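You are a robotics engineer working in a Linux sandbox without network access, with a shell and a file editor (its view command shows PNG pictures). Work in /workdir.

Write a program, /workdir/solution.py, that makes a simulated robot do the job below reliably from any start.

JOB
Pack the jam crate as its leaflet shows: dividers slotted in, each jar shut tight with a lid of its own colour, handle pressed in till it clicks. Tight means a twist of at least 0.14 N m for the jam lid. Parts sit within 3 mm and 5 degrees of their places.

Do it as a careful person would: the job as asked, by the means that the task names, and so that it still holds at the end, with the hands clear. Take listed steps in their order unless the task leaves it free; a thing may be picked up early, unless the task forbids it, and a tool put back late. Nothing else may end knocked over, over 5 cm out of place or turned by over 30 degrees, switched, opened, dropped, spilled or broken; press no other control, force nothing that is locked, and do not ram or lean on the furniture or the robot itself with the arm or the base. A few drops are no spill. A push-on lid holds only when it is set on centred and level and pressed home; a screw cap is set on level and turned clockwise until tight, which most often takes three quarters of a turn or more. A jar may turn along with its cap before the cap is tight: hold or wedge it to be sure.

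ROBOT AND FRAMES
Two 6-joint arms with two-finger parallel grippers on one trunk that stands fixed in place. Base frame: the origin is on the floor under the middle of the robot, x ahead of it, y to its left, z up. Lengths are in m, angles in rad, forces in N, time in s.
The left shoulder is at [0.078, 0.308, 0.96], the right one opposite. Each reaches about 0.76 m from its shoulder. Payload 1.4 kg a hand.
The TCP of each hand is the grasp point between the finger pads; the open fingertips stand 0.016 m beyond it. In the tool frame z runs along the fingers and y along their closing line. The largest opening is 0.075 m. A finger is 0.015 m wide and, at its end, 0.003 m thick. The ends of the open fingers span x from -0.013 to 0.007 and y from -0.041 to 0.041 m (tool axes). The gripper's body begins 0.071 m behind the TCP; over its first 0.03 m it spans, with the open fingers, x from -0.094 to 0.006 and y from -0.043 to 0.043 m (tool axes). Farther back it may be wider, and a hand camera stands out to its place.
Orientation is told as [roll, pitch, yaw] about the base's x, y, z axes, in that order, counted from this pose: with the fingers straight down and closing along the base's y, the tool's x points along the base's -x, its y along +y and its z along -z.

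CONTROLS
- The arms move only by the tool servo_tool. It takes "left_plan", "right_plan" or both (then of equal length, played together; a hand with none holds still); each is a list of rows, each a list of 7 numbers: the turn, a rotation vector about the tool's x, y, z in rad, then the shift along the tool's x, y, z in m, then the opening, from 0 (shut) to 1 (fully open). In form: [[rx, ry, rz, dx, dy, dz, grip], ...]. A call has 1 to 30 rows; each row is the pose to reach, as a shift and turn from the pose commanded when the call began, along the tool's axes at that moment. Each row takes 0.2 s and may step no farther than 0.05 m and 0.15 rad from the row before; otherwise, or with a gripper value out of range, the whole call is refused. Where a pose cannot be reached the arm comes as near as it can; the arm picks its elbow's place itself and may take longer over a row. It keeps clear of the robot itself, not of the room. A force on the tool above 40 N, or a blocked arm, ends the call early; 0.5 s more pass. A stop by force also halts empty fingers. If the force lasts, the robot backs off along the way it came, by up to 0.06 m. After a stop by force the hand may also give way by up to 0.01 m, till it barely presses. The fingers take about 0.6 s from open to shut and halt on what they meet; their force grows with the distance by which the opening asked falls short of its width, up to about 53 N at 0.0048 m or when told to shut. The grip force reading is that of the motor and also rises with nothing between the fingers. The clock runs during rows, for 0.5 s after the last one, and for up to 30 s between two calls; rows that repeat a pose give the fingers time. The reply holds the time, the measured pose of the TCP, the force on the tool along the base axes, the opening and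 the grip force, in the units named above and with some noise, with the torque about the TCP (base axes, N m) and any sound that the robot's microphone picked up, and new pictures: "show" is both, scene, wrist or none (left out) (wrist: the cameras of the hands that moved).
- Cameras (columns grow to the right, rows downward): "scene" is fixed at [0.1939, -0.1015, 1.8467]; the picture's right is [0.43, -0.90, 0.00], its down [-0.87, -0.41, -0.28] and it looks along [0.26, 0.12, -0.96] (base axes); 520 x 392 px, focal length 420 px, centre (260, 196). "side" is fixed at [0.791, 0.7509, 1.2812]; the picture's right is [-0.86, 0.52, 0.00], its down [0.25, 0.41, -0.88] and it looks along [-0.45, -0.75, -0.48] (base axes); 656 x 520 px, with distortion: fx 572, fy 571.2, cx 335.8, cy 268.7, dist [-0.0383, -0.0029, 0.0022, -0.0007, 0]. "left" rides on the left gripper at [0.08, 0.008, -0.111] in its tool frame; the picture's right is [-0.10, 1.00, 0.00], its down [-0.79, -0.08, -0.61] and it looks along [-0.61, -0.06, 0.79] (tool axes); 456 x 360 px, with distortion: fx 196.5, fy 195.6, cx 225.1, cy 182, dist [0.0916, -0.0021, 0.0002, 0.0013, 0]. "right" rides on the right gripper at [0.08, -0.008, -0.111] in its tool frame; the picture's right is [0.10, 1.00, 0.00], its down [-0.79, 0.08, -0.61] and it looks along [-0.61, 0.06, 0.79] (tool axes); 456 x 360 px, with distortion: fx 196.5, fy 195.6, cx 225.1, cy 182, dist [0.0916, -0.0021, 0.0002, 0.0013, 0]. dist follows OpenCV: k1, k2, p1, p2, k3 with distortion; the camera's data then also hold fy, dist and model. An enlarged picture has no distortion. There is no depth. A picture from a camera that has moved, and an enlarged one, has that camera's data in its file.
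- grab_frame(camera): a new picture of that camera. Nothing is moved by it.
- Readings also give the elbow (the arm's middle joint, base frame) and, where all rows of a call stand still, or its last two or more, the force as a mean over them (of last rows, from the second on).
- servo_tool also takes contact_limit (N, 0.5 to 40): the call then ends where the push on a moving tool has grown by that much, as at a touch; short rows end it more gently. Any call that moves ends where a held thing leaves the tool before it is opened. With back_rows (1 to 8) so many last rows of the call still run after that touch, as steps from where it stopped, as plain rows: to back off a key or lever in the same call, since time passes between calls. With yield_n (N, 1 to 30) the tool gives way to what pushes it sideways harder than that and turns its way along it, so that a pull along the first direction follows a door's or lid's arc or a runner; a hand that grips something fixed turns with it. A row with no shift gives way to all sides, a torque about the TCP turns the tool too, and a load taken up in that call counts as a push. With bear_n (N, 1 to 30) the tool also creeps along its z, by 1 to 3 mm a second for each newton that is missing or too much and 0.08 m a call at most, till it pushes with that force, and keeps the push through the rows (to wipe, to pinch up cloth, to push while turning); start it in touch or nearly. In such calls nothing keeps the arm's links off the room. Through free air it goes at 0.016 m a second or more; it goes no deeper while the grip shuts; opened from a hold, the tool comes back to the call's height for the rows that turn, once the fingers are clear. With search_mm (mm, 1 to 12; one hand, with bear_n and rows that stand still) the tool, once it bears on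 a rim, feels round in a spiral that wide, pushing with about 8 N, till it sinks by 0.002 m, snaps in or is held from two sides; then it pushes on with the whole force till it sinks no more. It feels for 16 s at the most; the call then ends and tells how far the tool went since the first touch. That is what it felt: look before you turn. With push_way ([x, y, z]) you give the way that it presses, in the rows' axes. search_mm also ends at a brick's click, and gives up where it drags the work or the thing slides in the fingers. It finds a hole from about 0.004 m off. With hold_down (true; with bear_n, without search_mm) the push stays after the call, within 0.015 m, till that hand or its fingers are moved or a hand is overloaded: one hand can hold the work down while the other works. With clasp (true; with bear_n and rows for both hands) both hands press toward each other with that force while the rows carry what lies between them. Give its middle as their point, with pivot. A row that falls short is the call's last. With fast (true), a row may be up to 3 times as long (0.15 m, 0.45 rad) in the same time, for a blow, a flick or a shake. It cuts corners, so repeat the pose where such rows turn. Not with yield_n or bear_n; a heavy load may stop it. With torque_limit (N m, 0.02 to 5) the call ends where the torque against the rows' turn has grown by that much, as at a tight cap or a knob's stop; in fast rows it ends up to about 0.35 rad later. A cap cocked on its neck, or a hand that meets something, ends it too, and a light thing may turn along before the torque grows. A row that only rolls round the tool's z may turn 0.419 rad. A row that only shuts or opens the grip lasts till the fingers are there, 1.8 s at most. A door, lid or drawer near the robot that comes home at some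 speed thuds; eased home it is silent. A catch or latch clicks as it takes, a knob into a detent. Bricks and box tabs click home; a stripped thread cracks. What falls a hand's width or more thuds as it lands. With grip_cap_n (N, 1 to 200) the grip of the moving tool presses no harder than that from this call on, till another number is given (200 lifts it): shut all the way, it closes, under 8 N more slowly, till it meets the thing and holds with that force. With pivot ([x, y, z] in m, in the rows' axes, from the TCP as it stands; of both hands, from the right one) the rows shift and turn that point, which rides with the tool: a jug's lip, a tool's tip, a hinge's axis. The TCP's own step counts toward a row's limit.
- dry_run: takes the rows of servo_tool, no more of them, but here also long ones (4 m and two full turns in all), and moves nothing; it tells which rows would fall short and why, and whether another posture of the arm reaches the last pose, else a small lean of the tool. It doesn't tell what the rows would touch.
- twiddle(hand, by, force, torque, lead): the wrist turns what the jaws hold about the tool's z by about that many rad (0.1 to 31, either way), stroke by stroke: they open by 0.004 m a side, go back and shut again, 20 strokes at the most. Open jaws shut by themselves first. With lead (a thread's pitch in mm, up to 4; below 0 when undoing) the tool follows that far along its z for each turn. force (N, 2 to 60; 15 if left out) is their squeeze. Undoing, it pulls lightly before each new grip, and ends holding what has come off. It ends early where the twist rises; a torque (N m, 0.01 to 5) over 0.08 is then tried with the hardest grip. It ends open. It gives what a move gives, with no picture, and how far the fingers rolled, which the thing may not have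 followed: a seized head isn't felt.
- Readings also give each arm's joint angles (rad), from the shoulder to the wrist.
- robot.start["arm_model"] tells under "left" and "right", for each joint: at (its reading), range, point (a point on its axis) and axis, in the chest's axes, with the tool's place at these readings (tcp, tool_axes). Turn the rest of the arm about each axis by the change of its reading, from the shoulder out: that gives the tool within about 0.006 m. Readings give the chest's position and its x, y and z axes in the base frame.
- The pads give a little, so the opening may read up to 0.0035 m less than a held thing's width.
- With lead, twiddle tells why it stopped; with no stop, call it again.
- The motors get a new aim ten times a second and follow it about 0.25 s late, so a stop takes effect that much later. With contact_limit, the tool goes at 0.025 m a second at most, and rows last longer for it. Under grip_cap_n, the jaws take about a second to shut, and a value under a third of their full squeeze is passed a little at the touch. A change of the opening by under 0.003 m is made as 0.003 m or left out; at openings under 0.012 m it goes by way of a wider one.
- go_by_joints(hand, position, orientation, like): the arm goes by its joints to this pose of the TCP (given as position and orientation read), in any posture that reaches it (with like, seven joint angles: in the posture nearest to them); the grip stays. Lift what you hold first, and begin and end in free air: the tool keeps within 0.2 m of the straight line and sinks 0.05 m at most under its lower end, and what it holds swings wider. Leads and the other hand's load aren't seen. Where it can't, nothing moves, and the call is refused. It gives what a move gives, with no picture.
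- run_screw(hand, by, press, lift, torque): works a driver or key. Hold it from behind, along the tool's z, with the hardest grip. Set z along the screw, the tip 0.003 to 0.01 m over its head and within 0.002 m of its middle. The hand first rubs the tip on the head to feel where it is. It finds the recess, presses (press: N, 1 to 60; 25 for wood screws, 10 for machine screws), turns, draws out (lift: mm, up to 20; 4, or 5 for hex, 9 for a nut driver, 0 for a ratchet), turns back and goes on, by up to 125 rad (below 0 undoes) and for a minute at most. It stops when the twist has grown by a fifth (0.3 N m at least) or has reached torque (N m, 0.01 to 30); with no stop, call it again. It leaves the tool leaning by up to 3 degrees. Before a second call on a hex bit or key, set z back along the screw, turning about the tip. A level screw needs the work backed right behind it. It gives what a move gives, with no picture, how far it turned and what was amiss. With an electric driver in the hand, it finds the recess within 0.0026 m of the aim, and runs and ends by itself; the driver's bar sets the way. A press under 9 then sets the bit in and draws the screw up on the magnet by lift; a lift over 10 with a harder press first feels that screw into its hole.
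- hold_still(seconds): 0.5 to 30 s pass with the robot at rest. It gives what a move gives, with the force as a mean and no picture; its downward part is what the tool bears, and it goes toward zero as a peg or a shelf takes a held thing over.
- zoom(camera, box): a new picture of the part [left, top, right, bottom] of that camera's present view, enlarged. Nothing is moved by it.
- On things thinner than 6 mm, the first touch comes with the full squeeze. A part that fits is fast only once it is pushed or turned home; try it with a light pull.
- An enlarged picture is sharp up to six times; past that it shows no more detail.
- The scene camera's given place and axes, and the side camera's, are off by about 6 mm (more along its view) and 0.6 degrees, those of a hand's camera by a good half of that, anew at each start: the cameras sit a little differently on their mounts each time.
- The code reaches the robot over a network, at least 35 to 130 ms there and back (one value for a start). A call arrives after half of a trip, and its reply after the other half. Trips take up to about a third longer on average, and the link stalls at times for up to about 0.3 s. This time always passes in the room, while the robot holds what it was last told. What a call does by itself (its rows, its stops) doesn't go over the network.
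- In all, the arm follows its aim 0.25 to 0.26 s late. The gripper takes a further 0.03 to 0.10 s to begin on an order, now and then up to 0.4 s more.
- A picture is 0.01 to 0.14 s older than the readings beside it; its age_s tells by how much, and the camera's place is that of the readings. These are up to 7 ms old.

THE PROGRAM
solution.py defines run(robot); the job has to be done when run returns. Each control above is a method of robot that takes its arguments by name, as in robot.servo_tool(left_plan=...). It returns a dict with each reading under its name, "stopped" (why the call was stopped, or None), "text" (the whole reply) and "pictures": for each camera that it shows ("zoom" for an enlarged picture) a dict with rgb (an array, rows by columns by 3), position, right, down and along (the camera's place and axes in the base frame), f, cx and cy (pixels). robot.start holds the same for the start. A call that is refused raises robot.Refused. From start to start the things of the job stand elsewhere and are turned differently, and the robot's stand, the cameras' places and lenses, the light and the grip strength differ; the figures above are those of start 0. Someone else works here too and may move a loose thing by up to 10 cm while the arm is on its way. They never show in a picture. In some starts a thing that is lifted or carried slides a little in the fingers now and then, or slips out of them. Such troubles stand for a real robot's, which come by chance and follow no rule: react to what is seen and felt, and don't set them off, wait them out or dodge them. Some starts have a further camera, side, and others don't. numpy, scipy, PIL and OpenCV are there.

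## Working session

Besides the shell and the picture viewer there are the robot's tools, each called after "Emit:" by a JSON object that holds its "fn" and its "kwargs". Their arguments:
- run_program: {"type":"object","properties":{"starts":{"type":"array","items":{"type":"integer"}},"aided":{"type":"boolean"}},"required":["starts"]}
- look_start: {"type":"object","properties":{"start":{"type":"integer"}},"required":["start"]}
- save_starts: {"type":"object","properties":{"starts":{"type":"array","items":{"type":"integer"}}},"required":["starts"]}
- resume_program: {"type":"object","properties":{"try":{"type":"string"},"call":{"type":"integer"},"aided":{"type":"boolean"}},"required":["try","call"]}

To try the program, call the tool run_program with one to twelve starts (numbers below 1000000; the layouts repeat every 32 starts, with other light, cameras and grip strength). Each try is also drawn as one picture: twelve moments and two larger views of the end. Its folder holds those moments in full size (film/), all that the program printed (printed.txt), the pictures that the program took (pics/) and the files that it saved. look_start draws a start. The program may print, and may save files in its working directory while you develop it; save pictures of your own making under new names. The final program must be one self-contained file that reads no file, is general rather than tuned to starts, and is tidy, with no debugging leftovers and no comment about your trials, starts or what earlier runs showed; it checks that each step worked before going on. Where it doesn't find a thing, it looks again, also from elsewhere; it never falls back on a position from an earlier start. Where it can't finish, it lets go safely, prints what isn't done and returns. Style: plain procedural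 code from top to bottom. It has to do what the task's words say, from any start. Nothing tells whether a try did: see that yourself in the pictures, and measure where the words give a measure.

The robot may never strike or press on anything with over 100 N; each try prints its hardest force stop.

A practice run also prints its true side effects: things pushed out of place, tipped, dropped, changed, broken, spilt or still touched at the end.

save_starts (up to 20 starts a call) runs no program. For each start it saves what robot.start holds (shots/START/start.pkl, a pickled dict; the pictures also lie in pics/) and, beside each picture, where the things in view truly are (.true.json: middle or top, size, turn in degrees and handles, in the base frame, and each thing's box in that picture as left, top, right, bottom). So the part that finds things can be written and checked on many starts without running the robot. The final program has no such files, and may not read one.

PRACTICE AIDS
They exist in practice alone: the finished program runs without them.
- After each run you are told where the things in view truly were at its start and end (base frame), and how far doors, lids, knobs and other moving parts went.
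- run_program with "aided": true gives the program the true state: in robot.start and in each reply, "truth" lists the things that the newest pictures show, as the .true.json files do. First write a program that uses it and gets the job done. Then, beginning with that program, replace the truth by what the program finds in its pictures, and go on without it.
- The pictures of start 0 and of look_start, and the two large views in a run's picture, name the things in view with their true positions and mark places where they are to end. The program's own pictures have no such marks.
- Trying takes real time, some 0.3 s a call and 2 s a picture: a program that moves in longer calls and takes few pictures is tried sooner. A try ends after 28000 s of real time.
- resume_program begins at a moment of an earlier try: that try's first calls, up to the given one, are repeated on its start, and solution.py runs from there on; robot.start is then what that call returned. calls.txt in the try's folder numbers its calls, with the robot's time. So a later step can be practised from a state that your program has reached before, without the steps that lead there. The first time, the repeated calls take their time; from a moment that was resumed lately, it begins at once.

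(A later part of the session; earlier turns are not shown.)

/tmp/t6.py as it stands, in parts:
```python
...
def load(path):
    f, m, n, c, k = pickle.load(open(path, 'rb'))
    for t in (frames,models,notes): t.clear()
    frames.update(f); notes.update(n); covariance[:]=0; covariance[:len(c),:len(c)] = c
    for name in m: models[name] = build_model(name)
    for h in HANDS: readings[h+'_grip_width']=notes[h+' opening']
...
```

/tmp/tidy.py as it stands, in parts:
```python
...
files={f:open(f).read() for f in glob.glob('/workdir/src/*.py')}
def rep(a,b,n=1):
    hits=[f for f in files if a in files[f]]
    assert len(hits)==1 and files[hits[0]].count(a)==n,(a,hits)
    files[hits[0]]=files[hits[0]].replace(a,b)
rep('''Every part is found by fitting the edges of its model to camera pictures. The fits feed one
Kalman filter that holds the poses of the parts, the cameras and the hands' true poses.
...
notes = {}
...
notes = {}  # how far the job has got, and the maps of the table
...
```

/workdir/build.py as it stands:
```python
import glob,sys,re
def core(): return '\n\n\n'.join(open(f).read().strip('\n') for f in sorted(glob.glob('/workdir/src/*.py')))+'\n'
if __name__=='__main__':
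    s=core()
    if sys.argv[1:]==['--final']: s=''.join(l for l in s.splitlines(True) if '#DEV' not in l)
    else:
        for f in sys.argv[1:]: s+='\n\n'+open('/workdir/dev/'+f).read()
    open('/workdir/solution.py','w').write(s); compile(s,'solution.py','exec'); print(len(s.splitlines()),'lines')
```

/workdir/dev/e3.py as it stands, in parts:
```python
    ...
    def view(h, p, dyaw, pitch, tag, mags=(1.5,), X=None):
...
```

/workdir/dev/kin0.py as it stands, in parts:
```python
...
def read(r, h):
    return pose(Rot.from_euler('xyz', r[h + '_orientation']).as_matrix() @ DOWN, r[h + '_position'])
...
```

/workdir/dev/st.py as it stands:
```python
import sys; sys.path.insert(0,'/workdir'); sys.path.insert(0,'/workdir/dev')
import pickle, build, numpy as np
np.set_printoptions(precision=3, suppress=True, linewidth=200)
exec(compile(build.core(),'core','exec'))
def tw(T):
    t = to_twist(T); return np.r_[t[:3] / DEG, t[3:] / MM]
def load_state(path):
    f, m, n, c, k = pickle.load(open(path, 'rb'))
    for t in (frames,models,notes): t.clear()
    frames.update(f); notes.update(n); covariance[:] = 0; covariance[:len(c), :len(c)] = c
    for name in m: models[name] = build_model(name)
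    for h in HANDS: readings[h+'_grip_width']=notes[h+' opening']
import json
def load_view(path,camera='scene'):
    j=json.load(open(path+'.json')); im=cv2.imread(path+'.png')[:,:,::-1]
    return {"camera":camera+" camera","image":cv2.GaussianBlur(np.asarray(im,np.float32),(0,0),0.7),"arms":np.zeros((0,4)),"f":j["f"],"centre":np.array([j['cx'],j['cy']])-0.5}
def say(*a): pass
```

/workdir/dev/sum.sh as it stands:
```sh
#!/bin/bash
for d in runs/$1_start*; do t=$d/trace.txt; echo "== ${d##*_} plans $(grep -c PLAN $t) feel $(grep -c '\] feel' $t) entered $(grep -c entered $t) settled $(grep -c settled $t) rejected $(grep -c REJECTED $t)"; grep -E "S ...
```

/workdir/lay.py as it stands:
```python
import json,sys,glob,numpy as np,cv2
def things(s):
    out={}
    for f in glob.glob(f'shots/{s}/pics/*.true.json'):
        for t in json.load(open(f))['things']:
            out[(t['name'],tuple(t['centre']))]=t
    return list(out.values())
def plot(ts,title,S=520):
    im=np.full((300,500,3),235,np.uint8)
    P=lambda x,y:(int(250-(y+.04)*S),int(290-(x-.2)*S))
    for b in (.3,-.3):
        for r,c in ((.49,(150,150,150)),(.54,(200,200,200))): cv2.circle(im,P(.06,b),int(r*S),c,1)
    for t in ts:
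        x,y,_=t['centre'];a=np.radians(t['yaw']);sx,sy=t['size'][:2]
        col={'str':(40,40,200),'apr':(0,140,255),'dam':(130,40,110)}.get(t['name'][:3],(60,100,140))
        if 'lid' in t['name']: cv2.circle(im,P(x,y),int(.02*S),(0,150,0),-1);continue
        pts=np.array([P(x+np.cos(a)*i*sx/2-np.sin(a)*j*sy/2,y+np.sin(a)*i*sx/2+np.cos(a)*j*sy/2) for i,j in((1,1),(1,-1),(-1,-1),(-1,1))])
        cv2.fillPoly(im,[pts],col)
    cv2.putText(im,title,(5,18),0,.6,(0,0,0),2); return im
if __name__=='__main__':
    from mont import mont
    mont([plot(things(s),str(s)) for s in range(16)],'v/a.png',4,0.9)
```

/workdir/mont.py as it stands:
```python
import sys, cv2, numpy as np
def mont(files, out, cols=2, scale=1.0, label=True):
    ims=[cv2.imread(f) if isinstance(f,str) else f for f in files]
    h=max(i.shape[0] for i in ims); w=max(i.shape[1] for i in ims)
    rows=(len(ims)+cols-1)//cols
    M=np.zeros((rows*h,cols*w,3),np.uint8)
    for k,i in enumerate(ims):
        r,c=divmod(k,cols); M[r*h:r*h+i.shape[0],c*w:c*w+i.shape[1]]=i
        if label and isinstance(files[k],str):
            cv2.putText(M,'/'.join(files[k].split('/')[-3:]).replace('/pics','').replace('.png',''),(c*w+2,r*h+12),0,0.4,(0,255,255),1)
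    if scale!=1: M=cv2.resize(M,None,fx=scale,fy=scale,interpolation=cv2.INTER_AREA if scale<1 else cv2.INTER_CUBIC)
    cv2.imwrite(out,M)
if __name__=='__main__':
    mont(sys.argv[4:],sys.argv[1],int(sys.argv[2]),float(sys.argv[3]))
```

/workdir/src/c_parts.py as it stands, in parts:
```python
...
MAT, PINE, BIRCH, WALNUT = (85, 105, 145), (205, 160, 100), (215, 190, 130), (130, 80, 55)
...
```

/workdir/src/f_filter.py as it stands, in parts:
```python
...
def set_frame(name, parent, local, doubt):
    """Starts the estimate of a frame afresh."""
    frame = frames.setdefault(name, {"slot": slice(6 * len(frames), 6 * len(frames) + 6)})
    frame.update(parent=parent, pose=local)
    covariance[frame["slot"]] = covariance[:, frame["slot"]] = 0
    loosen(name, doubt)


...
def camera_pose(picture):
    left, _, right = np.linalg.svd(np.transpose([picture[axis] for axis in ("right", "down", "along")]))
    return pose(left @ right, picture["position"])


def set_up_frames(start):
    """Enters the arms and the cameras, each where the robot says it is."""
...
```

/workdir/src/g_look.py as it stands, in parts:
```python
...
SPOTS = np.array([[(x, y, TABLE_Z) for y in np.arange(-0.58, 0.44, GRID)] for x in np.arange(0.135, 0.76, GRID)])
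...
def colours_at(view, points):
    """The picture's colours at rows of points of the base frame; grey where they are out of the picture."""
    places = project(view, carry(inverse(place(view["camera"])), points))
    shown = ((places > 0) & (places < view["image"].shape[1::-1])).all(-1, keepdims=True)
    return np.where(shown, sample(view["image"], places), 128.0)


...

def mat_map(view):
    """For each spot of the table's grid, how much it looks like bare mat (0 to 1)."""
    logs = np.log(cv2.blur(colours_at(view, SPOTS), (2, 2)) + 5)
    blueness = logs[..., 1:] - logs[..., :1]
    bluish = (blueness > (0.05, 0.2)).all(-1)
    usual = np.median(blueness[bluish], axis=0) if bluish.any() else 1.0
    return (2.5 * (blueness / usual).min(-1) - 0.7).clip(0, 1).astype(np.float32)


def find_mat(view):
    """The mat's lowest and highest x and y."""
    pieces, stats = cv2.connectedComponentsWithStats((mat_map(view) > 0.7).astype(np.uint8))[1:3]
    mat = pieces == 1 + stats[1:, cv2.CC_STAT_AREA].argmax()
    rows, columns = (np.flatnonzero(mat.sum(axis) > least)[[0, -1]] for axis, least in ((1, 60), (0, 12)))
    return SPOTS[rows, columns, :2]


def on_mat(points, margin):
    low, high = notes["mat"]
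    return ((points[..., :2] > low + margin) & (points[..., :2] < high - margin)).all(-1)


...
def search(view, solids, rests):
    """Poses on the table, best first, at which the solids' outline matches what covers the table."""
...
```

View /workdir/v/a.png

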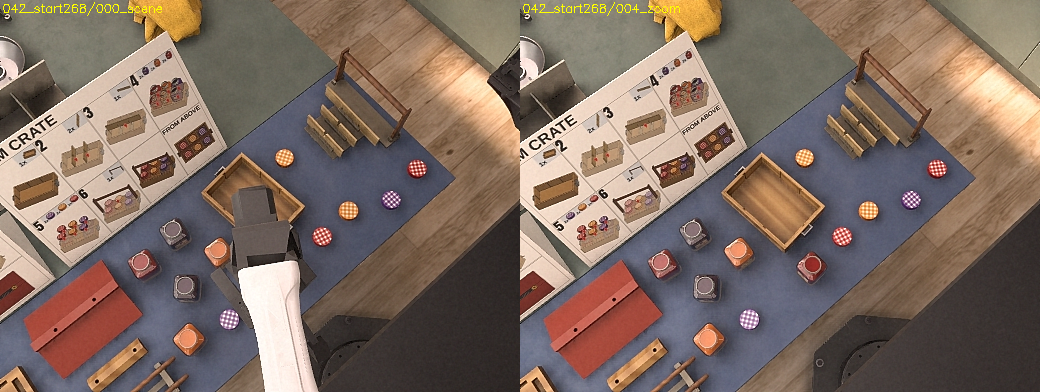

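```bash
cd /workdir; grep -n "MAT\b" src/*.py | cut -c1-150; ls shots | wc -l; cat dev/mock.py; cat > /tmp/mc.py <<'E'
exec(open('dev/st.py').read())
import glob
seen={}
for d in sorted(glob.glob('runs/*_start*/pics')+glob.glob('shots/*/pics')):
    s=int(d.split('/')[1].split('start')[-1])
    if s in seen or not os.path.exists(d+'/000_scene.json'): continue
    j=json.load(open(d+'/000_scene.json')); im=cv2.imread(d+'/000_scene.png')[:,:,::-1].astype(np.float32)
    pts=SPOTS[70:140,80:270].reshape(-1,3)-j['position']
    R=np.array([j['right'],j['down'],j['along']]); c=pts@R.T; u=c[:,:2]/c[:,2:]*j['f']+(j['cx'],j['cy'])
    ok=((u>0)&(u<im.shape[1::-1])).all(1); col=im[u[ok,1].astype(int),u[ok,0].astype(int)]
    l=np.log(col+5); b=l[:,2]-(l[:,0]+l[:,1])/2
    m=np.median(col[b>np.percentile(b,70)],axis=0); l=np.log(m+5)
    seen[s]=(m,l[1]-l[0],l[2]-l[0])
A=sorted(seen.items(),key=lambda k:k[1][1])
print(len(A))
for s,v in A[:8]+A[-4:]: print(s,v[0],'%.2f %.2f'%v[1:])
print(np.percentile([v[0] for s,v in A],[0,10,50,90,100],axis=0))
E
sed -i '1a import os' /tmp/mc.py; python3 /tmp/mc.py
```

```text
src/c_parts.py:3:MAT, PINE, BIRCH, WALNUT = (85, 105, 145), (205, 160, 100), (215, 190, 130), (130, 80, 55)
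src/c_parts.py:69:    behind_glass = 0.8 * jam + 0.1 * np.array(MAT)
src/c_parts.py:72:            stack([(glass, 2), (glass, 42)], MAT, crease=0, weight=0.3, opaque=False),
src/c_parts.py:73:            stack([(glass, 0), (glass, 48), (0.75 * glass, 52)], MAT, crease=0, weight=0, opaque=False),
src/d_fit.py:30:    behind = np.tile(np.log(np.add(MAT, 15.0)), (len(index), 1))
90
"""Offline kinematic stand-in: python3 dev/mock.py devfile starts..."""
import sys,os,time,pickle,traceback; sys.path.insert(0,'/workdir'); os.chdir('/workdir')
import build, numpy as np, cv2
from lay import things
def make(start,files):
    S={}
    src=build.core()+''.join('\n\n'+open('/workdir/dev/'+f).read() for f in files)
    open('/tmp/mocksrc.py','w').write(src)
    st=pickle.load(open(f'/workdir/shots/{start}/start.pkl','rb')); ts=things(start)
    os.makedirs(f'/tmp/mock{start}',exist_ok=True); os.chdir(f'/tmp/mock{start}')
    exec(compile(src,'/tmp/mocksrc.py','exec'),S); os.chdir('/workdir')
    g=type('G',(),{'__getattr__':lambda s,k:S[k]})()
    class R:
        Refused=RuntimeError
        def __init__(s):
            s.start=st; s.T={h:g.read_tool(st,h) for h in g.HANDS}; s.w={h:.075 for h in g.HANDS}; s.t=0; s.turned={}
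        def reply(s,stopped=None):
            s.n=getattr(s,'n',0)+1
            r={'t':s.t,'stopped':stopped,'text':'heard: snap' if s.n%7==0 and g.riding_on('right')==['handle'] else '','pictures':{}}
            for h in g.HANDS:
                r.update({h+'_elbow':[0,0,1.2],h+'_position':s.T[h][:3,3].tolist(),h+'_orientation':g.Rotation.from_matrix(s.T[h][:3,:3]@g.FINGERS_DOWN).as_euler('xyz').tolist(),h+'_grip_width':s.w[h],h+'_grasp_force':0,h+'_wrist_force':[0,0,0],h+'_wrist_torque':[0,0,.5*(s.n%37==0)]})
            return r
        def servo_tool(s,left_plan=None,right_plan=None,**k):
            for h,rows in (('left',left_plan),('right',right_plan)):
                if rows is None: continue
                rows=np.array(rows); assert 1<=len(rows)<=30 and (0<=rows[:,6]).all() and (rows[:,6]<=1).all()
                P=np.r_[[np.eye(4)],g.from_twist(rows[:,:6])]; d=g.to_twist(np.linalg.inv(P[:-1])@P[1:])
                assert np.linalg.norm(d[:,:3],axis=1).max()<=.15 and np.linalg.norm(d[:,3:],axis=1).max()<=.05,'row too long'
                old=s.T[h]; s.T[h]=s.T[h]@P[-1]; s.t+=.5+.2*len(rows); w=rows[-1,6]*.075
                q=g.arm_joints(g.inverse(g.ARM_FOOT[h])@old@P); m=np.minimum(q-g.JOINT_LOW,g.JOINT_HIGH-q).min(0)
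                if m.min()<0: print('   LIMIT',h,m.round(2))
                held=g.riding_on(h)
                for n in held:
                    W=s.T[h]@g.place(n,h); rest=g.TABLE_Z; c=g.inverse(g.place('crate'))@W
                    if n in g.RACK_PLACES: rest+=.006*(abs(c[0,3])>.09 or abs(c[1,3])>.06)
                    if n!='crate' and abs(c[0,3])<.09 and abs(c[1,3])<.06: rest+={'lid':g.FLOOR_Z+g.LID_SEAT[2,3],'handle':.012}.get(g.kind_of(n),g.FLOOR_Z)
                    s.T[h]=g.shift(z=max(0,rest-W[2,3]))@s.T[h]
                if w<.003:
                    near=min((n for n in g.models if n!='rack'),key=lambda n:np.linalg.norm(g.carry(g.place(n),g.models[n]['point'])-g.carry(s.T[h],g.PAD),axis=1).min()+.003*(n=='crate')-.008*n.startswith('lid'))
                    w=g.WIDTHS[g.kind_of(held[0] if held else near)]-.0005
                s.w[h]=w
            return s.reply()
    def find(robot,view):
        col={'str':'red','apr':'orange','dam':'purple'}; cnt={}; k=0; found={}
        for t in ts:
            T=g.upright((*t['centre'][:2],g.TABLE_Z),np.radians(t['yaw']))
            if 'crate' in t['name']: found['crate']=T
            elif 'long' in t['name']: found['rack']=T
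            elif 'jar' in t['name']: c=col[t['name'][:3]]; cnt[c]=cnt.get(c,0)+1; found[f'jar {c} {cnt[c]}']=T
            elif 'lid' in t['name']: found[f"lid {list(g.JAMS)[k%3]} {1+k//3}"]=T; k+=1
        for n,T in found.items():
            if n not in g.frames: g.models[n]=g.build_model(n); g.set_frame(n,None,T,g.spread(.1,1,1,.1))
        xs=[T[0,3] for T in found.values()]; mid=found['rack'][0,3]-.056; ry=found['rack'][1,3]
        g.notes['mat']=np.array([[mid-.188,ry-.10],[mid+.188,.43]])
        g.notes['room']=g.distance_to(g.on_mat(g.SPOTS,0)&(g.SPOTS[...,1]>max(ry+.585,max(T[1,3] for T in found.values())+.045))); g.notes['labels'].update({n:2 for n in g.JARS})
    no=lambda *a,**k:True
    S.update(find_in_view=find,measure=no,recognise=no,view_of=no,take_view=no,undisturbed=no,find_mat=no,map_strangers=no,push_down=lambda r,h,f:g.play(r,h,[g.frames[h+" joints"]["read"]]),MOCK=True)
    return S,R()
if __name__=='__main__':
    for s in sys.argv[2:]:
        t=time.time(); S,r=make(int(s),['trace.py',*[f for f in sys.argv[1].split(',') if f!='-']]); os.chdir(f'/tmp/mock{s}')
        try: S['run'](r)
        except Exception: print(traceback.format_exc()[-900:])
        os.chdir('/workdir'); print('start',s,'sim %.0f s'%r.t,'real %.0f s'%(time.time()-t))
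141
268 [ 80.  83. 100.] 0.03 0.21
274 [77. 81. 93.] 0.05 0.18
111 [ 92.  97. 111.] 0.05 0.18
59 [ 99. 106. 134.] 0.07 0.29
106 [112. 120. 144.] 0.07 0.24
68 [67. 72. 86.] 0.07 0.23
199 [ 94. 101. 116.] 0.07 0.20
107 [ 97. 105. 128.] 0.08 0.27
104 [ 70.  86. 110.] 0.19 0.43
256 [ 83. 102. 134.] 0.20 0.46
17 [ 77.  95. 124.] 0.20 0.45
7 [ 80.  99. 132.] 0.20 0.48
[[ 54.  59.  75.]
 [ 72.  83. 102.]
 [ 86. 100. 128.]
 [ 99. 115. 144.]
 [134. 149. 185.]]
```

Emit:
{"fn": "save_starts", "kwargs": {"starts": [268,274,1024,1025,1026,1027,1028,1029,1030,1031,1032,1033,1034,1035,1036,1037,1038,1039,1040,1041]}}

```text
shots/268: start.pkl, pics/000_scene.true.json, pics/000_right.true.json, pics/000_left.true.json, pics/000_side.true.json
shots/274: start.pkl, pics/000_scene.true.json, pics/000_right.true.json, pics/000_left.true.json, pics/000_side.true.json
shots/1024: start.pkl, pics/000_scene.true.json, pics/000_right.true.json, pics/000_left.true.json, pics/000_side.true.json
shots/1025: start.pkl, pics/000_scene.true.json, pics/000_right.true.json, pics/000_left.true.json, pics/000_side.true.json
shots/1026: start.pkl, pics/000_scene.true.json, pics/000_right.true.json, pics/000_left.true.json, pics/000_side.true.json
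shots/1027: start.pkl, pics/000_scene.true.json, pics/000_right.true.json, pics/000_left.true.json, pics/000_side.true.json
shots/1028: start.pkl, pics/000_scene.true.json, pics/000_right.true.json, pics/000_left.true.json, pics/000_side.true.json
shots/1029: start.pkl, pics/000_scene.true.json, pics/000_right.true.json, pics/000_left.true.json, pics/000_side.true.json
shots/1030: start.pkl, pics/000_scene.true.json, pics/000_right.true.json, pics/000_left.true.json, pics/000_side.true.json
shots/1031: start.pkl, pics/000_scene.true.json, pics/000_right.true.json, pics/000_left.true.json, pics/000_side.true.json
shots/1032: start.pkl, pics/000_scene.true.json, pics/000_right.true.json, pics/000_left.true.json, pics/000_side.true.json
shots/1033: start.pkl, pics/000_scene.true.json, pics/000_right.true.json, pics/000_left.true.json, pics/000_side.true.json
shots/1034: start.pkl, pics/000_scene.true.json, pics/000_right.true.json, pics/000_left.true.json, pics/000_side.true.json
shots/1035: start.pkl, pics/000_scene.true.json, pics/000_right.true.json, pics/000_left.true.json, pics/000_side.true.json
shots/1036: start.pkl, pics/000_scene.true.json, pics/000_right.true.json, pics/000_left.true.json, pics/000_side.true.json
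shots/1037: start.pkl, pics/000_scene.true.json, pics/000_right.true.json, pics/000_left.true.json, pics/000_side.true.json
shots/1038: start.pkl, pics/000_scene.true.json, pics/000_right.true.json, pics/000_left.true.json, pics/000_side.true.json
shots/1039: start.pkl, pics/000_scene.true.json, pics/000_right.true.json, pics/000_left.true.json, pics/000_side.true.json
shots/1040: start.pkl, pics/000_scene.true.json, pics/000_right.true.json, pics/000_left.true.json, pics/000_side.true.json
shots/1041: start.pkl, pics/000_scene.true.json, pics/000_right.true.json, pics/000_left.true.json, pics/000_side.true.json
```

```bash
cd /workdir; cat dev/evsearch.py; cat lay.py
```

```text
exec(open('dev/st.py').read())
from lay import things
import glob,sys
def cases():
    for s in range(16):
        st=pickle.load(open(f'shots/{s}/start.pkl','rb')); set_up_frames(st); p=st['pictures']['scene']
        yield s,s,{"camera":"scene camera","image":cv2.GaussianBlur(np.asarray(p['rgb'],np.float32),(0,0),0.7),"f":p['f'],"centre":np.array([p['cx'],p['cy']])-0.5}
    for d in sorted(glob.glob('runs/01[78]_start*')+glob.glob('runs/02[1-9]_start*')+glob.glob('runs/0[3-9]*_start*')):
        z=sorted(glob.glob(d+'/pics/*zoom.json'))
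        if not z: continue
        s=int(d.split('start')[1]); j=json.load(open(z[0])); set_frame('scene camera',None,camera_pose(j),np.zeros(6))
        yield d,s%32,load_view(z[0][:-5])
for d,s,v in cases():
    if s>15: continue
    notes['mat']=find_mat(v); ts=things(s); out=[]
    allc=np.array([t['centre'][:2] for t in ts if 'lid' in t['name'] or 'jar' in t['name']])
    big=[t for t in ts if 'crate' in t['name'] or 'divider' in t['name']]
    for kind,name,key in (('crate','crate','crate'),('rack','rack','long'),('jar','jar red 1','jar'),('lid','lid red 1','lid')):
        W=np.array([w[:2,3] for w in search(v,build_model(name)['solids'],rests_of(kind))]).reshape(-1,2)
        C=np.array([t['centre'][:2] for t in ts if key in t['name']])
        if not len(W): out.append(kind+' none'); continue
        D=np.linalg.norm(W[:,None]-C,axis=2); k=D.argmin(0); off=np.median(W[k]-C,axis=0)
        other=np.linalg.norm(W[:,None]-allc,axis=2).min(1)>0.04
        for t in big: other&=np.abs(W-t['centre'][:2]).max(1)>0.1
        out.append('%s rank %d err %.0f'%(kind,other[:k.max()].sum(),1000*np.linalg.norm(W[k]-C-off*(len(C)>1),axis=1).max()))
    print(str(d)[-11:],' | '.join(out))
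import json,sys,glob,numpy as np,cv2
def things(s):
    out={}
    for f in glob.glob(f'shots/{s}/pics/*.true.json'):
        for t in json.load(open(f))['things']:
            out[(t['name'],tuple(t['centre']))]=t
    return list(out.values())
def plot(ts,title,S=520):
    im=np.full((300,500,3),235,np.uint8)
    P=lambda x,y:(int(250-(y+.04)*S),int(290-(x-.2)*S))
    for b in (.3,-.3):
        for r,c in ((.49,(150,150,150)),(.54,(200,200,200))): cv2.circle(im,P(.06,b),int(r*S),c,1)
    for t in ts:
        x,y,_=t['centre'];a=np.radians(t['yaw']);sx,sy=t['size'][:2]
        col={'str':(40,40,200),'apr':(0,140,255),'dam':(130,40,110)}.get(t['name'][:3],(60,100,140))
        if 'lid' in t['name']: cv2.circle(im,P(x,y),int(.02*S),(0,150,0),-1);continue
        pts=np.array([P(x+np.cos(a)*i*sx/2-np.sin(a)*j*sy/2,y+np.sin(a)*i*sx/2+np.cos(a)*j*sy/2) for i,j in((1,1),(1,-1),(-1,-1),(-1,1))])
        cv2.fillPoly(im,[pts],col)
    cv2.putText(im,title,(5,18),0,.6,(0,0,0),2); return im
if __name__=='__main__':
    from mont import mont
    mont([plot(things(s),str(s)) for s in range(16)],'v/a.png',4,0.9)
```

```bash
cd /workdir; cat > /tmp/mc2.py <<'E'
exec(open('dev/st.py').read())
import glob,os
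rows=[]
for d in sorted(glob.glob('runs/*_start*/pics')+glob.glob('shots/*/pics')):
    s=int(d.split('/')[1].split('start')[-1])
    if s in [r[0] for r in rows] or not os.path.exists(d+'/000_scene.json'): continue
    j=json.load(open(d+'/000_scene.json')); im=cv2.GaussianBlur(cv2.imread(d+'/000_scene.png')[:,:,::-1].astype(np.float32),(0,0),1)
    pts=SPOTS[70:140,80:270].reshape(-1,3)-j['position']
    R=np.array([j['right'],j['down'],j['along']]); c=pts@R.T; u=c[:,:2]/c[:,2:]*j['f']+(j['cx'],j['cy'])
    ok=((u>0)&(u<im.shape[1::-1])).all(1); col=im[u[ok,1].astype(int),u[ok,0].astype(int)]
    l=np.log(col+5); b=l[:,2]-(l[:,0]+l[:,1])/2
    m=np.log(np.median(col[b>np.percentile(b,70)],axis=0)+5)
    a=im.reshape(-1,3); g=(np.ptp(a,axis=1)<0.22*a.max(1))&(a.max(1)<245); a=a[g]; w=np.log(np.median(a[a.mean(1)>np.percentile(a.mean(1),85)],axis=0)+5)
    rows.append((s,*(m[1:]-m[0]),*(w[1:]-w[0])))
A=np.array(rows); A=A[A[:,2].argsort()]; print(len(A)); print(A[:8]); print(A[-4:])
print(np.polyfit(A[:,4],A[:,2],1), np.std(A[:,2]), np.std(A[:,2]-A[:,4]), np.mean(A[:,1:3]-A[:,3:5],axis=0), A[:,1:].mean(0))
E
python3 /tmp/mc2.py
```

```text
159
[[ 274.       0.042    0.173   -0.076   -0.177]
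 [ 111.       0.047    0.176   -0.078   -0.195]
 [1033.       0.073    0.194   -0.052   -0.177]
 [ 199.       0.068    0.196   -0.068   -0.19 ]
 [ 268.       0.026    0.204   -0.109   -0.197]
 [  68.       0.071    0.23    -0.069   -0.156]
 [ 167.       0.081    0.24    -0.044   -0.125]
 [ 272.       0.085    0.243   -0.014   -0.124]]
[[1041.       0.179    0.458    0.027    0.04 ]
 [  52.       0.194    0.458    0.039    0.041]
 [   7.       0.194    0.471    0.04     0.059]
 [1036.       0.301    0.599    0.093    0.072]]
[1.166 0.415] 0.06409841875245381 0.028190943441753016 [0.147 0.405] [ 0.133  0.347 -0.014 -0.059]
```

```bash
cd /workdir; cat > /tmp/p2.py <<'E'
exec(open('/tmp/tidy.py').read().split("rep('''Every part")[0])
rep('''def mat_map(view):
    """For each spot of the table's grid, how much it looks like bare mat (0 to 1)."""
    logs = np.log(cv2.blur(colours_at(view, SPOTS), (2, 2)) + 5)
    blueness = logs[..., 1:] - logs[..., :1]
    bluish = (blueness > (0.05, 0.2)).all(-1)
    usual = np.median(blueness[bluish], axis=0) if bluish.any() else 1.0
    return (2.5 * (blueness / usual).min(-1) - 0.7).clip(0, 1).astype(np.float32)
''','''def table_colours(view):
    """The logarithms of the colours at the spots of the table's grid, without their cast: the bluest part is mat."""
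    colours = colours_at(view, SPOTS) + 5
    blueness = colours[..., 2] / colours[..., 0]
    mat = np.median(colours[blueness >= 0.88 * np.percentile(blueness, 93)], axis=0)
    return np.log(cv2.blur(colours_at(dict(view, image=(view["image"] + 5) * MAT / mat), SPOTS), (2, 2)))


def mat_map(view):
    """For each spot of the table's grid, how much it looks like bare mat (0 to 1)."""
    logs = table_colours(view) - np.log(MAT)
    blueness = logs[..., 1:] - logs[..., :1]
    return (1.8 + (blueness / (0.055, 0.14)).min(-1)).clip(0, 1).astype(np.float32)
''')
rep('''    logs = np.log(cv2.blur(colours_at(view, SPOTS), (2, 2)) + 5)
    tint = logs''','''    logs = table_colours(view)
    tint = logs''')
for f,s in files.items(): open(f,'w').write(s)
E
python3 /tmp/p2.py
cat > dev/evmat.py <<'E'
exec(open('dev/st.py').read())
import glob,sys,os
from lay import things
def old_map(view):
    logs = np.log(cv2.blur(colours_at(view, SPOTS), (2, 2)) + 5)
    blueness = logs[..., 1:] - logs[..., :1]
    bluish = (blueness > (0.05, 0.2)).all(-1)
    usual = np.median(blueness[bluish], axis=0) if bluish.any() else 1.0
    return (2.5 * (blueness / usual).min(-1) - 0.7).clip(0, 1).astype(np.float32)
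new_map=mat_map
set_up_frames(pickle.load(open('shots/0/start.pkl','rb')))
seen=set(); res={}; ims={}
for d in sorted(glob.glob('runs/01[78]_start*')+glob.glob('runs/02[1-9]_start*')+glob.glob('runs/0[3-9]*_start*')):
    z=sorted(glob.glob(d+'/pics/*zoom.json')); s=int(d.split('start')[1])
    if not z or s in seen or int(os.path.basename(z[0]).split('_')[0])>8: continue
    seen.add(s); j=json.load(open(z[0])); set_frame('scene camera',None,camera_pose(j),np.zeros(6)); v=load_view(z[0][:-5])
    r=[]
    for f in (old_map,new_map):
        mat_map=f
        try: b=find_mat(v)
        except Exception: b=np.zeros((2,2))
        r.append(b.ravel())
    notes['mat']=b; inner=on_mat(SPOTS,0.012); o,n=old_map(v),new_map(v)
    res[s]=(r,[(m[inner]>0.9).mean() for m in (o,n)],[((m[inner]>0.15)&(m[inner]<0.9)).mean() for m in (o,n)],[(m[~on_mat(SPOTS,-0.02)]>0.3).mean() for m in (o,n)])
    ims[s]=np.hstack([o,n])
for s,(r,a,b,c) in res.items():
    if np.abs(r[0]-r[1]).max()>0.007 or abs(a[0]-a[1])>0.03 or c[1]>0.02 or b[1]>0.07: print(s,r[0],r[1],np.round(a+b+c,2))
print(len(res),np.mean([a+b+c for r,a,b,c in res.values()],axis=0))
from mont import mont
mont([cv2.cvtColor((ims[s]*255).astype(np.uint8),cv2.COLOR_GRAY2BGR) for s in map(int,sys.argv[1:])],'v/a.png',2,0.9)
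E
python3 dev/evmat.py 268 274 68 256 52 122
```

```text
68 [ 0.228 -0.424  0.603  0.437] [ 0.228 -0.424  0.606  0.437] [0.47 0.53 0.05 0.03 0.   0.  ]
71 [ 0.243 -0.31   0.621  0.437] [ 0.243 -0.313  0.621  0.437] [0.54 0.59 0.06 0.04 0.   0.  ]
59 [ 0.327 -0.421  0.705  0.437] [ 0.324 -0.424  0.705  0.437] [0.46 0.55 0.07 0.03 0.   0.  ]
258 [ 0.288 -0.316  0.66   0.437] [ 0.285 -0.316  0.66   0.437] [0.53 0.57 0.05 0.04 0.   0.  ]
268 [ 0.288 -0.316  0.297 -0.094] [ 0.279 -0.376  0.657  0.437] [0.09 0.56 0.22 0.03 0.   0.  ]
272 [ 0.339 -0.412  0.711  0.437] [ 0.339 -0.415  0.714  0.437] [0.48 0.53 0.05 0.03 0.   0.  ]
274 [ 0.234 -0.319  0.615  0.437] [ 0.231 -0.322  0.615  0.437] [0.48 0.6  0.09 0.03 0.   0.  ]
89 [0.557 0.567 0.036 0.032 0.    0.   ]
```

View /workdir/v/a.png

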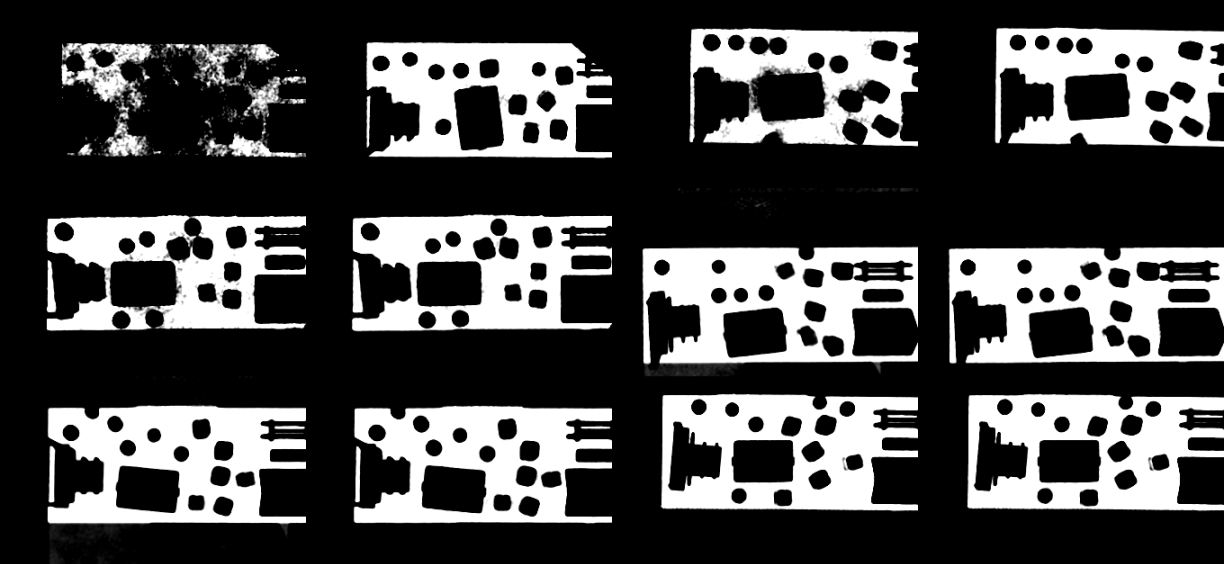

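```bash
cd /workdir; awk -F'[][ ]' '$2>=140 && $2<=285' runs/042_start272/trace.txt | grep -vE "fit (right|left ) (rack|crate)|tint|labels|pattern|fit scene (jar|lid)" | cut -c1-125 | head -90; echo; awk -F'[][ ]' '$2>=60 && $2<=85' runs/042_start259/trace.txt | cut -c1-125 | tail -12
```

```text
[141 148s] settled [ 0.3  0.2 -0.1 -0.2 -0.1 30.5]
[142 149s] lower [ 0.   0.3 -0.  -0.8 -0.8 27. ] lag -0.5 [5.6, 1.4, 2.7]
[143 150s] lower [-0.4 -0.  -0.  -0.7 -1.  27.1] lag 2.7 [4.8, 1.8, 2.1]
[144 150s] lower [-0.3  0.  -0.  -0.7 -1.  26.7] lag 5.2 [-1.1, -1.2, 1.2]
[145 151s] lower [-0.4 -0.3 -0.1  1.1 -1.5 25.8] lag 7.3 [10.4, 3.8, 2.7]
[146 152s] lower [-0.4 -0.3  0.   1.7 -1.7 24.7] lag 9.2 [2.3, 0.2, 3.1]
[149 154s] fit right handle q 0.67 n 69 moved [ 0.2  2.   0.  -3.8  0.4  0.1] other 0.49 
[149 154s] SLIPPED handle
[153 156s] fit right handle q 0.67 n 69 moved [ 0.1 -0.   0.   0.1  0.1 -0. ] other 0.67 
[155 156s] fit left  handle q 0.81 n 197 moved [ 0.2  0.2  0.   0.7 -0.   0.6] other 0.81 
[155 156s] seen [ 0.8  0.2 -0.1  0.7  3.8 32. ]
[160 160s] fit right handle q 0.66 n 69 moved [ 0.1  0.   0.  -0.2  0.2 -0. ] other 0.66 
[162 160s] fit left  handle q 0.82 n 195 moved [ 0.1  0.  -0.1  0.  -0.2  0.3] other 0.82 
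[162 160s] seen [-0.1 -0.1 -0.1 -0.5 -0.5 32.2]
[167 165s] settled [-0.1 -0.   0.1  0.8 -0.2 33.5]
[168 166s] lower [ 0.3  0.2 -0.  -0.2  0.9 30.8] lag 0.3 [-3.8, -1.3, -0.2]
[169 167s] lower [-0.1  0.  -0.2 -0.2  0.4 24.7] lag -2.8 [-9.1, -1.9, -0.5]
[170 168s] lower [-0.2  0.  -0.3 -0.6 -0.1 24.6] lag 0.0 [2.4, 2.1, 1.7]
[171 168s] lower [-0.1 -0.1 -0.3 -0.6 -0.2 24.7] lag 3.2 [-0.7, 1.1, 1.1]
[172 169s] lower [-0.2 -0.1 -0.1 -0.8 -0.4 24.6] lag 6.1 [3.3, 1.1, 3.4]
[173 170s] lower [-0.1 -0.2 -0.   0.2 -0.  23.8] lag 8.3 [-3.3, -1.2, 2.5]
[175 172s] SETBACK 27
[175 172s] deliver handle rack 0.0
[179 188s] fit right handle q 0.75 n 70 moved [ 0.2  1.9  0.1 -3.6  0.4  0. ] other 0.60 
[179 188s] SLIPPED handle
[183 190s] fit right handle q 0.77 n 70 moved [ 0.1 -0.   0.  -0.   0.3  0.1] other 0.77 
[185 190s] fit left  handle q 0.85 n 198 moved [ 0.  -0.   0.3 -0.  -1.  -0.3] other 0.85 
[185 190s] seen [ 0.1  0.6 -0.  -2.7  0.7 12.2]
[190 194s] fit right handle q 0.79 n 70 moved [ 0.1 -0.1 -0.   0.4  0.2 -0.2] other 0.79 
[192 194s] fit left  handle q 0.77 n 202 moved [-0.1 -0.   0.2  0.4 -0.9 -0.1] other 0.77 
[192 194s] seen [-0.  -0.2 -0.2  0.8 -0.5 14.2]
[193 196s] settled [ 0.1 -0.2 -0.   0.6  0.  15.4]
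[194 197s] lower [-0.1 -0.1  0.3  0.4 -0.3 15. ] lag 2.6 [-12.8, 2.4, -2.4]
[195 198s] lower [-0.1 -0.2  0.1  1.1 -0.8 15.1] lag 5.7 [0.1, -0.8, 0.6]
[196 198s] lower [ 0.  -0.1 -0.2  0.1  0.  13.6] lag 7.2 [7.1, -2.3, 1.9]
[197 199s] lower [-0.1  0.   0.1 -1.  -0.3 10.1] lag 6.8 [-8.2, 0.9, -1.1]
[198 200s] lower [-0.   0.1  0.1 -0.  -0.1  7.4] lag 7.1 [-1.4, -0.1, 0.1]
[199 201s] lower [-0.1 -0.2  0.   1.9 -0.2  7.6] lag 10.2 [3.9, -2.4, 1.2]
[202 203s] fit right handle q 0.77 n 70 moved [ 0.1  0.  -0.  -0.2  0.2  0.1] other 0.77 
[206 205s] fit right handle q 0.76 n 70 moved [ 0.1 -0.  -0.   0.1  0.2 -0. ] other 0.76 
[208 205s] fit left  handle q 0.86 n 196 moved [-0.1 -0.   0.2  0.3 -1.7  0.1] other 0.87 
[208 205s] seen [ 0.1 -0.1  0.   0.2  0.8 21.9]
[213 209s] fit right handle q 0.79 n 70 moved [ 0.1 -0.1 -0.   0.4  0.2 -0.2] other 0.78 
[215 209s] fit left  handle q 0.86 n 199 moved [-0.1 -0.1  0.1  0.1 -1.2  0. ] other 0.86 
[215 209s] seen [-0.1 -0.1 -0.1  0.5 -1.1 16.2]
[218 213s] settled [ 0.1 -0.  -0.1 -0.  -0.1 13.7]
[219 214s] lower [ 0.   0.1  0.3  0.   1.1 12.1] lag 1.4 [9.6, -2.0, 1.1]
[220 214s] lower [ 0.1  0.   0.2  0.4  1.2 11.6] lag 3.9 [5.9, -1.2, 2.4]
[221 215s] lower [ 0.   0.2  0.1 -1.5  0.4  6. ] lag 1.3 [3.1, -0.8, 0.5]
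[224 217s] down [-0.  -0.3 -0.2  0.5 -0.9 -0.8] [-9.8, 3.3, 6.7]
[230 222s] fit right handle q 0.87 n 104 moved [ 0.1 -0.  -0.2 -0.1 -0.4 -0.1] other 0.87 
[230 222s] LEFT AT handle [ 0.1 -0.  -0.1 -0.  -0.1 -0. ]
[233 233s] fit scene crate q 0.74 n 462 moved [-0.  -0.1  0.   0.4  0.4 -0.9] other 0.74 
[234 233s] fit scene rack q 0.68 n 597 moved [ 0.1 -0.  -0.   0.3  0.  -0.4] other 0.68 
[247 233s] checkpoint
[247 233s] PLAN handle -> crate right cost 0.7 pitch 20 [0. 0.]
[249 242s] bare {}
[250 242s] fit scene crate q 0.74 n 462 moved [-0.  -0.1  0.   0.3  0.4 -1. ] other 0.74 
[252 242s] fit right handle q 0.87 n 105 moved [ 0.1 -0.  -0.1 -0.  -0.1 -0.4] other 0.87 
[254 245s] fit right handle q 0.86 n 103 moved [ 0.  -0.   0.   0.   0.1 -0.2]  
[259 248s] fit right handle q 0.81 n 112 moved [-0.  -0.  -0.   0.3 -0.   0.3]  
[259 248s] before close [-0.1  0.2  0.1  0.9  0.5  2.1]
[261 250s] SETBACK 24
[264 255s] fit scene crate q 0.74 n 462 moved [-0.  -0.1  0.   0.3  0.4 -1. ] other 0.74 
[265 255s] fit scene rack q 0.69 n 597 moved [ 0.1 -0.  -0.   0.2 -0.1 -0.5] other 0.69 
[278 255s] checkpoint
[278 255s] PLAN handle -> crate right cost 2.0 pitch 15 [0. 0.]
[280 264s] bare {}
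[281 264s] fit scene crate q 0.73 n 462 moved [-0.  -0.1  0.   0.3  0.4 -1.1] other 0.73 
[283 264s] fit right handle q 0.90 n 176 moved [ 0.1  0.1 -0.   0.2 -0.1 -0.4] other 0.90 
[285 266s] fit right handle q 0.86 n 138 moved [-0.1 -0.  -0.   0.2  0.1 -0.3]  

[71 80s] lower [ 0.3 -0.3  0.1  1.9  0.2  0.7] lag -0.4 [-0.3, -0.9, 1.8]
[72 81s] lower [ 0.2 -0.3  0.1  1.3 -0.1 -0.3] lag 1.6 [1.4, 0.7, 2.1]
[73 82s] lower [ 0.3 -0.3  0.1  1.1  0.1 -0.3] lag 4.6 [2.1, -0.3, 3.7]
[74 83s] lower [-0.1 -0.3  0.1  1.2 -0.4 -0.6] lag 7.2 [-7.1, -2.3, 5.8]
[75 84s] lower [-0.2 -0.1  0.2  0.6  0.6 -0.8] lag 10.1 [-3.9, -3.8, 5.2]
[80 88s] fit right lid purple 1 q 0.51 n 84 moved [-0.5 -0.3  0.  -0.4  3.  -0.6] other 0.51 
[80 88s] checkpoint
[80 88s] PLAN lid red 2 -> None right cost 5.0 pitch 10 [ 447. -214.]
[82 92s] bare {}
[83 92s] fit scene crate q 0.70 n 444 moved [-0.1  0.1 -0.  -0.1 -0.   0.7] other 0.70 
[84 92s] fit right lid red 2 q 0.00 n 84 moved [0. 0. 0. 0. 0. 0.] other 0.00 REJECTED
[84 92s] SETBACK 28
```

```bash
cd /workdir; cat > dev/pk2.py <<'E'
import glob,re,sys,collections
C=collections.defaultdict(collections.Counter); notes=[]
for pat in sys.argv[1:]:
  for d in sorted(glob.glob('runs/%s_start*'%pat)):
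    try: L=open(d+'/trace.txt').read().split('\n')
    except: continue
    cur=None
    for l in L:
        m=re.search(r'deliver (\w+) .*?(crate|rack|None|jar \w+ \d) ',l)
        if m: cur=[m.group(1)+'>'+m.group(2)[:3],0,[]]
        elif cur and 'settled' in l: cur[1]+=1; cur[2].append('')
        elif cur and '] lower' in l and cur[2]: cur[2][-1]=','.join(re.search(r'lower \[(.*?)\]',l).group(1).split()[3:])
        elif cur and ('LEFT AT' in l or 'SETBACK' in l):
            C[cur[0]][str(cur[1])+('F' if 'SETB' in l else '')]+=1
            if cur[1]>1 and cur[0][:2] in('sh','lo'): notes.append(d[5:]+' '+cur[0]+' '+' | '.join(cur[2][:-1]))
            cur=None
for k,v in C.items(): print(k,dict(sorted(v.items())))
print('\n'.join(notes))
E
python3 dev/pk2.py 034 039 040; bash dev/sum.sh 040 | cut -c1-200; sed -i 's/03[0-9]_start/040_start/' dev/spin.py; grep -n glob dev/spin.py
```

```text
short>cra {'1': 53, '2': 3}
long>cra {'1': 23, '2': 4, '3': 1, '6F': 1}
jar>cra {'1': 168, '2F': 1}
lid>jar {'1': 167, '2': 1}
handle>cra {'1': 20, '2': 4, '3': 3, '6F': 3}
jar>Non {'0F': 1}
long>rac {'1': 1}
handle>rac {'1': 1, '6': 1, '6F': 9}
lid>Non {'0F': 1}
034_start225 long>cra 0.1,-0.5,31.7 | -0.3,-0.4,31.4
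034_start227 short>cra 1.7,1.5,34.1
034_start235 short>cra 0.7,0.4,36.3
034_start235 long>cra 0.6,-0.2,34.6
039_start90 long>cra 0.6,-0.3,31.9 | -0.2,-0.1,32.6 | 0.4,-0.4,33.6 | -0.,0.1,34.9 | 0.1,0.,36.6
040_start49 short>cra 1.3,1.9,33.7
040_start50 long>cra -0.2,-0.8,30.5
040_start53 long>cra 0.8,-0.7,32.3
040_start54 long>cra -0.2,0.,33.2
== start122 plans 20 feel 0 entered 1 settled 87 rejected 50
[552 539s] SLIPPED lid orange 2; [1232 1196s] SLIPPED handle; [1237 1200s] SLIPPED handle; [1299 1243s] SETBACK 29; [1427 1326s] SETBACK 26; [1484 1363s] SLIPPED handle; [1563 1416s] SETBACK 23; [1626
BACK 20; [1690 1502s] SLIPPED handle; [1709 1513s] SLIPPED handle; [1753 1540s] SLIPPED handle; [1775 1551s] SLIPPED handle; [1824 1586s] SETBACK 17; [1872 1620s] SLIPPED handle; [1895 1634s] SLIPPED 
70 1682s] SETBACK 14; [2042 1725s] SLIPPED handle; [2065 1740s] SLIPPED handle; [2070 1742s] SLIPPED rack; [2071 1742s] SLIPPED handle; [2088 1755s] SLIPPED handle; [2099 1759s] SLIPPED rack; [2106 17
5.6]; [2109 1768s] SLIPPED rack; [2140 1796s] SLIPPED handle; [2232 1857s] SLIPPED handle; [2255 1873s] SLIPPED handle; [2277 1888s] SETBACK 11; [2415 1978s] SETBACK 8; [2538 2057s] SETBACK 5; [2582 2
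ED handle; [2625 2113s] SLIPPED handle; [2644 2124s] SLIPPED handle; [2667 2140s] SETBACK 2; [2723 2175s] SLIPPED handle; [2733 2184s] SLIPPED handle; [2739 2186s] SLIPPED handle; [2796 2218s] SLIPPED
31s] SETBACK -1; [2817 2240s] SLIPPED handle; [2828 2250s] SLIPPED handle; 
== start48 plans 18 feel 14 entered 3 settled 17 rejected 4
[410 381s] entered [-0.3  0.2 -0.  -1.1 -1.7 33.4]; [457 423s] entered [ 0.1  0.   0.   0.8  1.4 29.9]; [656 608s] entered [ 0.3  0.7 -0.5 -0.7  0.1  5.9]; [850 788s] SLIPPED lid orange 2; 
== start49 plans 17 feel 0 entered 0 settled 17 rejected 0
[131 135s] SLIPPED short divider 1; 
== start50 plans 20 feel 37 entered 1 settled 26 rejected 6
[369 340s] SETBACK 29; [399 370s] SLIPPED jar purple 1; [506 462s] SETBACK 29; [522 476s] SLIPPED jar purple 2; [899 840s] SLIPPED lid orange 1; [914 849s] entered [-0.2 -0.1  0.4 -0.8  1.3  4.9]; [11
lid red 2; [1252 1172s] SLIPPED handle; [1266 1181s] SLIPPED handle; [1272 1184s] SLIPPED handle; [1298 1201s] SLIPPED handle; [1316 1213s] SLIPPED handle; [1368 1248s] SLIPPED handle; [1390 1262s] SE
1398 1269s] SLIPPED handle; 
== start51 plans 21 feel 0 entered 0 settled 16 rejected 2
[100 122s] SLIPPED lid red 2; [797 826s] SLIPPED lid red 1; [894 925s] SETBACK 29; [900 932s] LOST lid purple 2; [1028 1058s] SLIPPED lid red 2; 
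== start52 plans 18 feel 6 entered 3 settled 17 rejected 0
[235 236s] SETBACK 29; [236 237s] DROPPED jar red 2; [284 282s] entered [ 0.5  0.4 -0.  -0.3  2.4 26.9]; [856 872s] entered [-0.1 -0.2 -0.  -1.2 -0.4  2.5]; [957 975s] entered [-0.3  0.4  0.1  0.  -0.
169 1185s] SLIPPED handle; [1181 1196s] SLIPPED handle; [1187 1198s] SLIPPED handle; 
== start53 plans 19 feel 0 entered 0 settled 17 rejected 3
[84 93s] SETBACK 28; [88 101s] LOST crate; [1081 1040s] SLIPPED lid red 1; 
== start54 plans 19 feel 0 entered 0 settled 17 rejected 0
[201 232s] SLIPPED short divider 2; 
== start55 plans 17 feel 0 entered 0 settled 16 rejected 0
[353 368s] SLIPPED jar purple 1; 
== start56 plans 17 feel 4 entered 1 settled 17 rejected 0
[1049 998s] entered [ 0.  -0.2 -0.2 -1.4  0.3  7.9]; 
== start57 plans 19 feel 4 entered 2 settled 16 rejected 0
[411 387s] entered [ 0.2  0.  -0.1 -0.5  1.3 28.6]; [488 454s] entered [-0.3  0.2  0.   1.3  1.3 32. ]; 
== start59 plans 19 feel 8 entered 3 settled 16 rejected 0
[39 30s] MISSING ['crate']; [437 437s] entered [ 0.1 -0.1 -0.1  1.7 -0.7 27.7]; [544 544s] SLIPPED lid red 1; [765 766s] entered [ 0.2  0.  -0.2 -1.5 -0.7 10.3]; [768 769s] entered [-0.1  0.1 -0.1  0.
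e; 
2:import glob
4:for d in sorted(glob.glob('runs/03[1349]_start*')):
```

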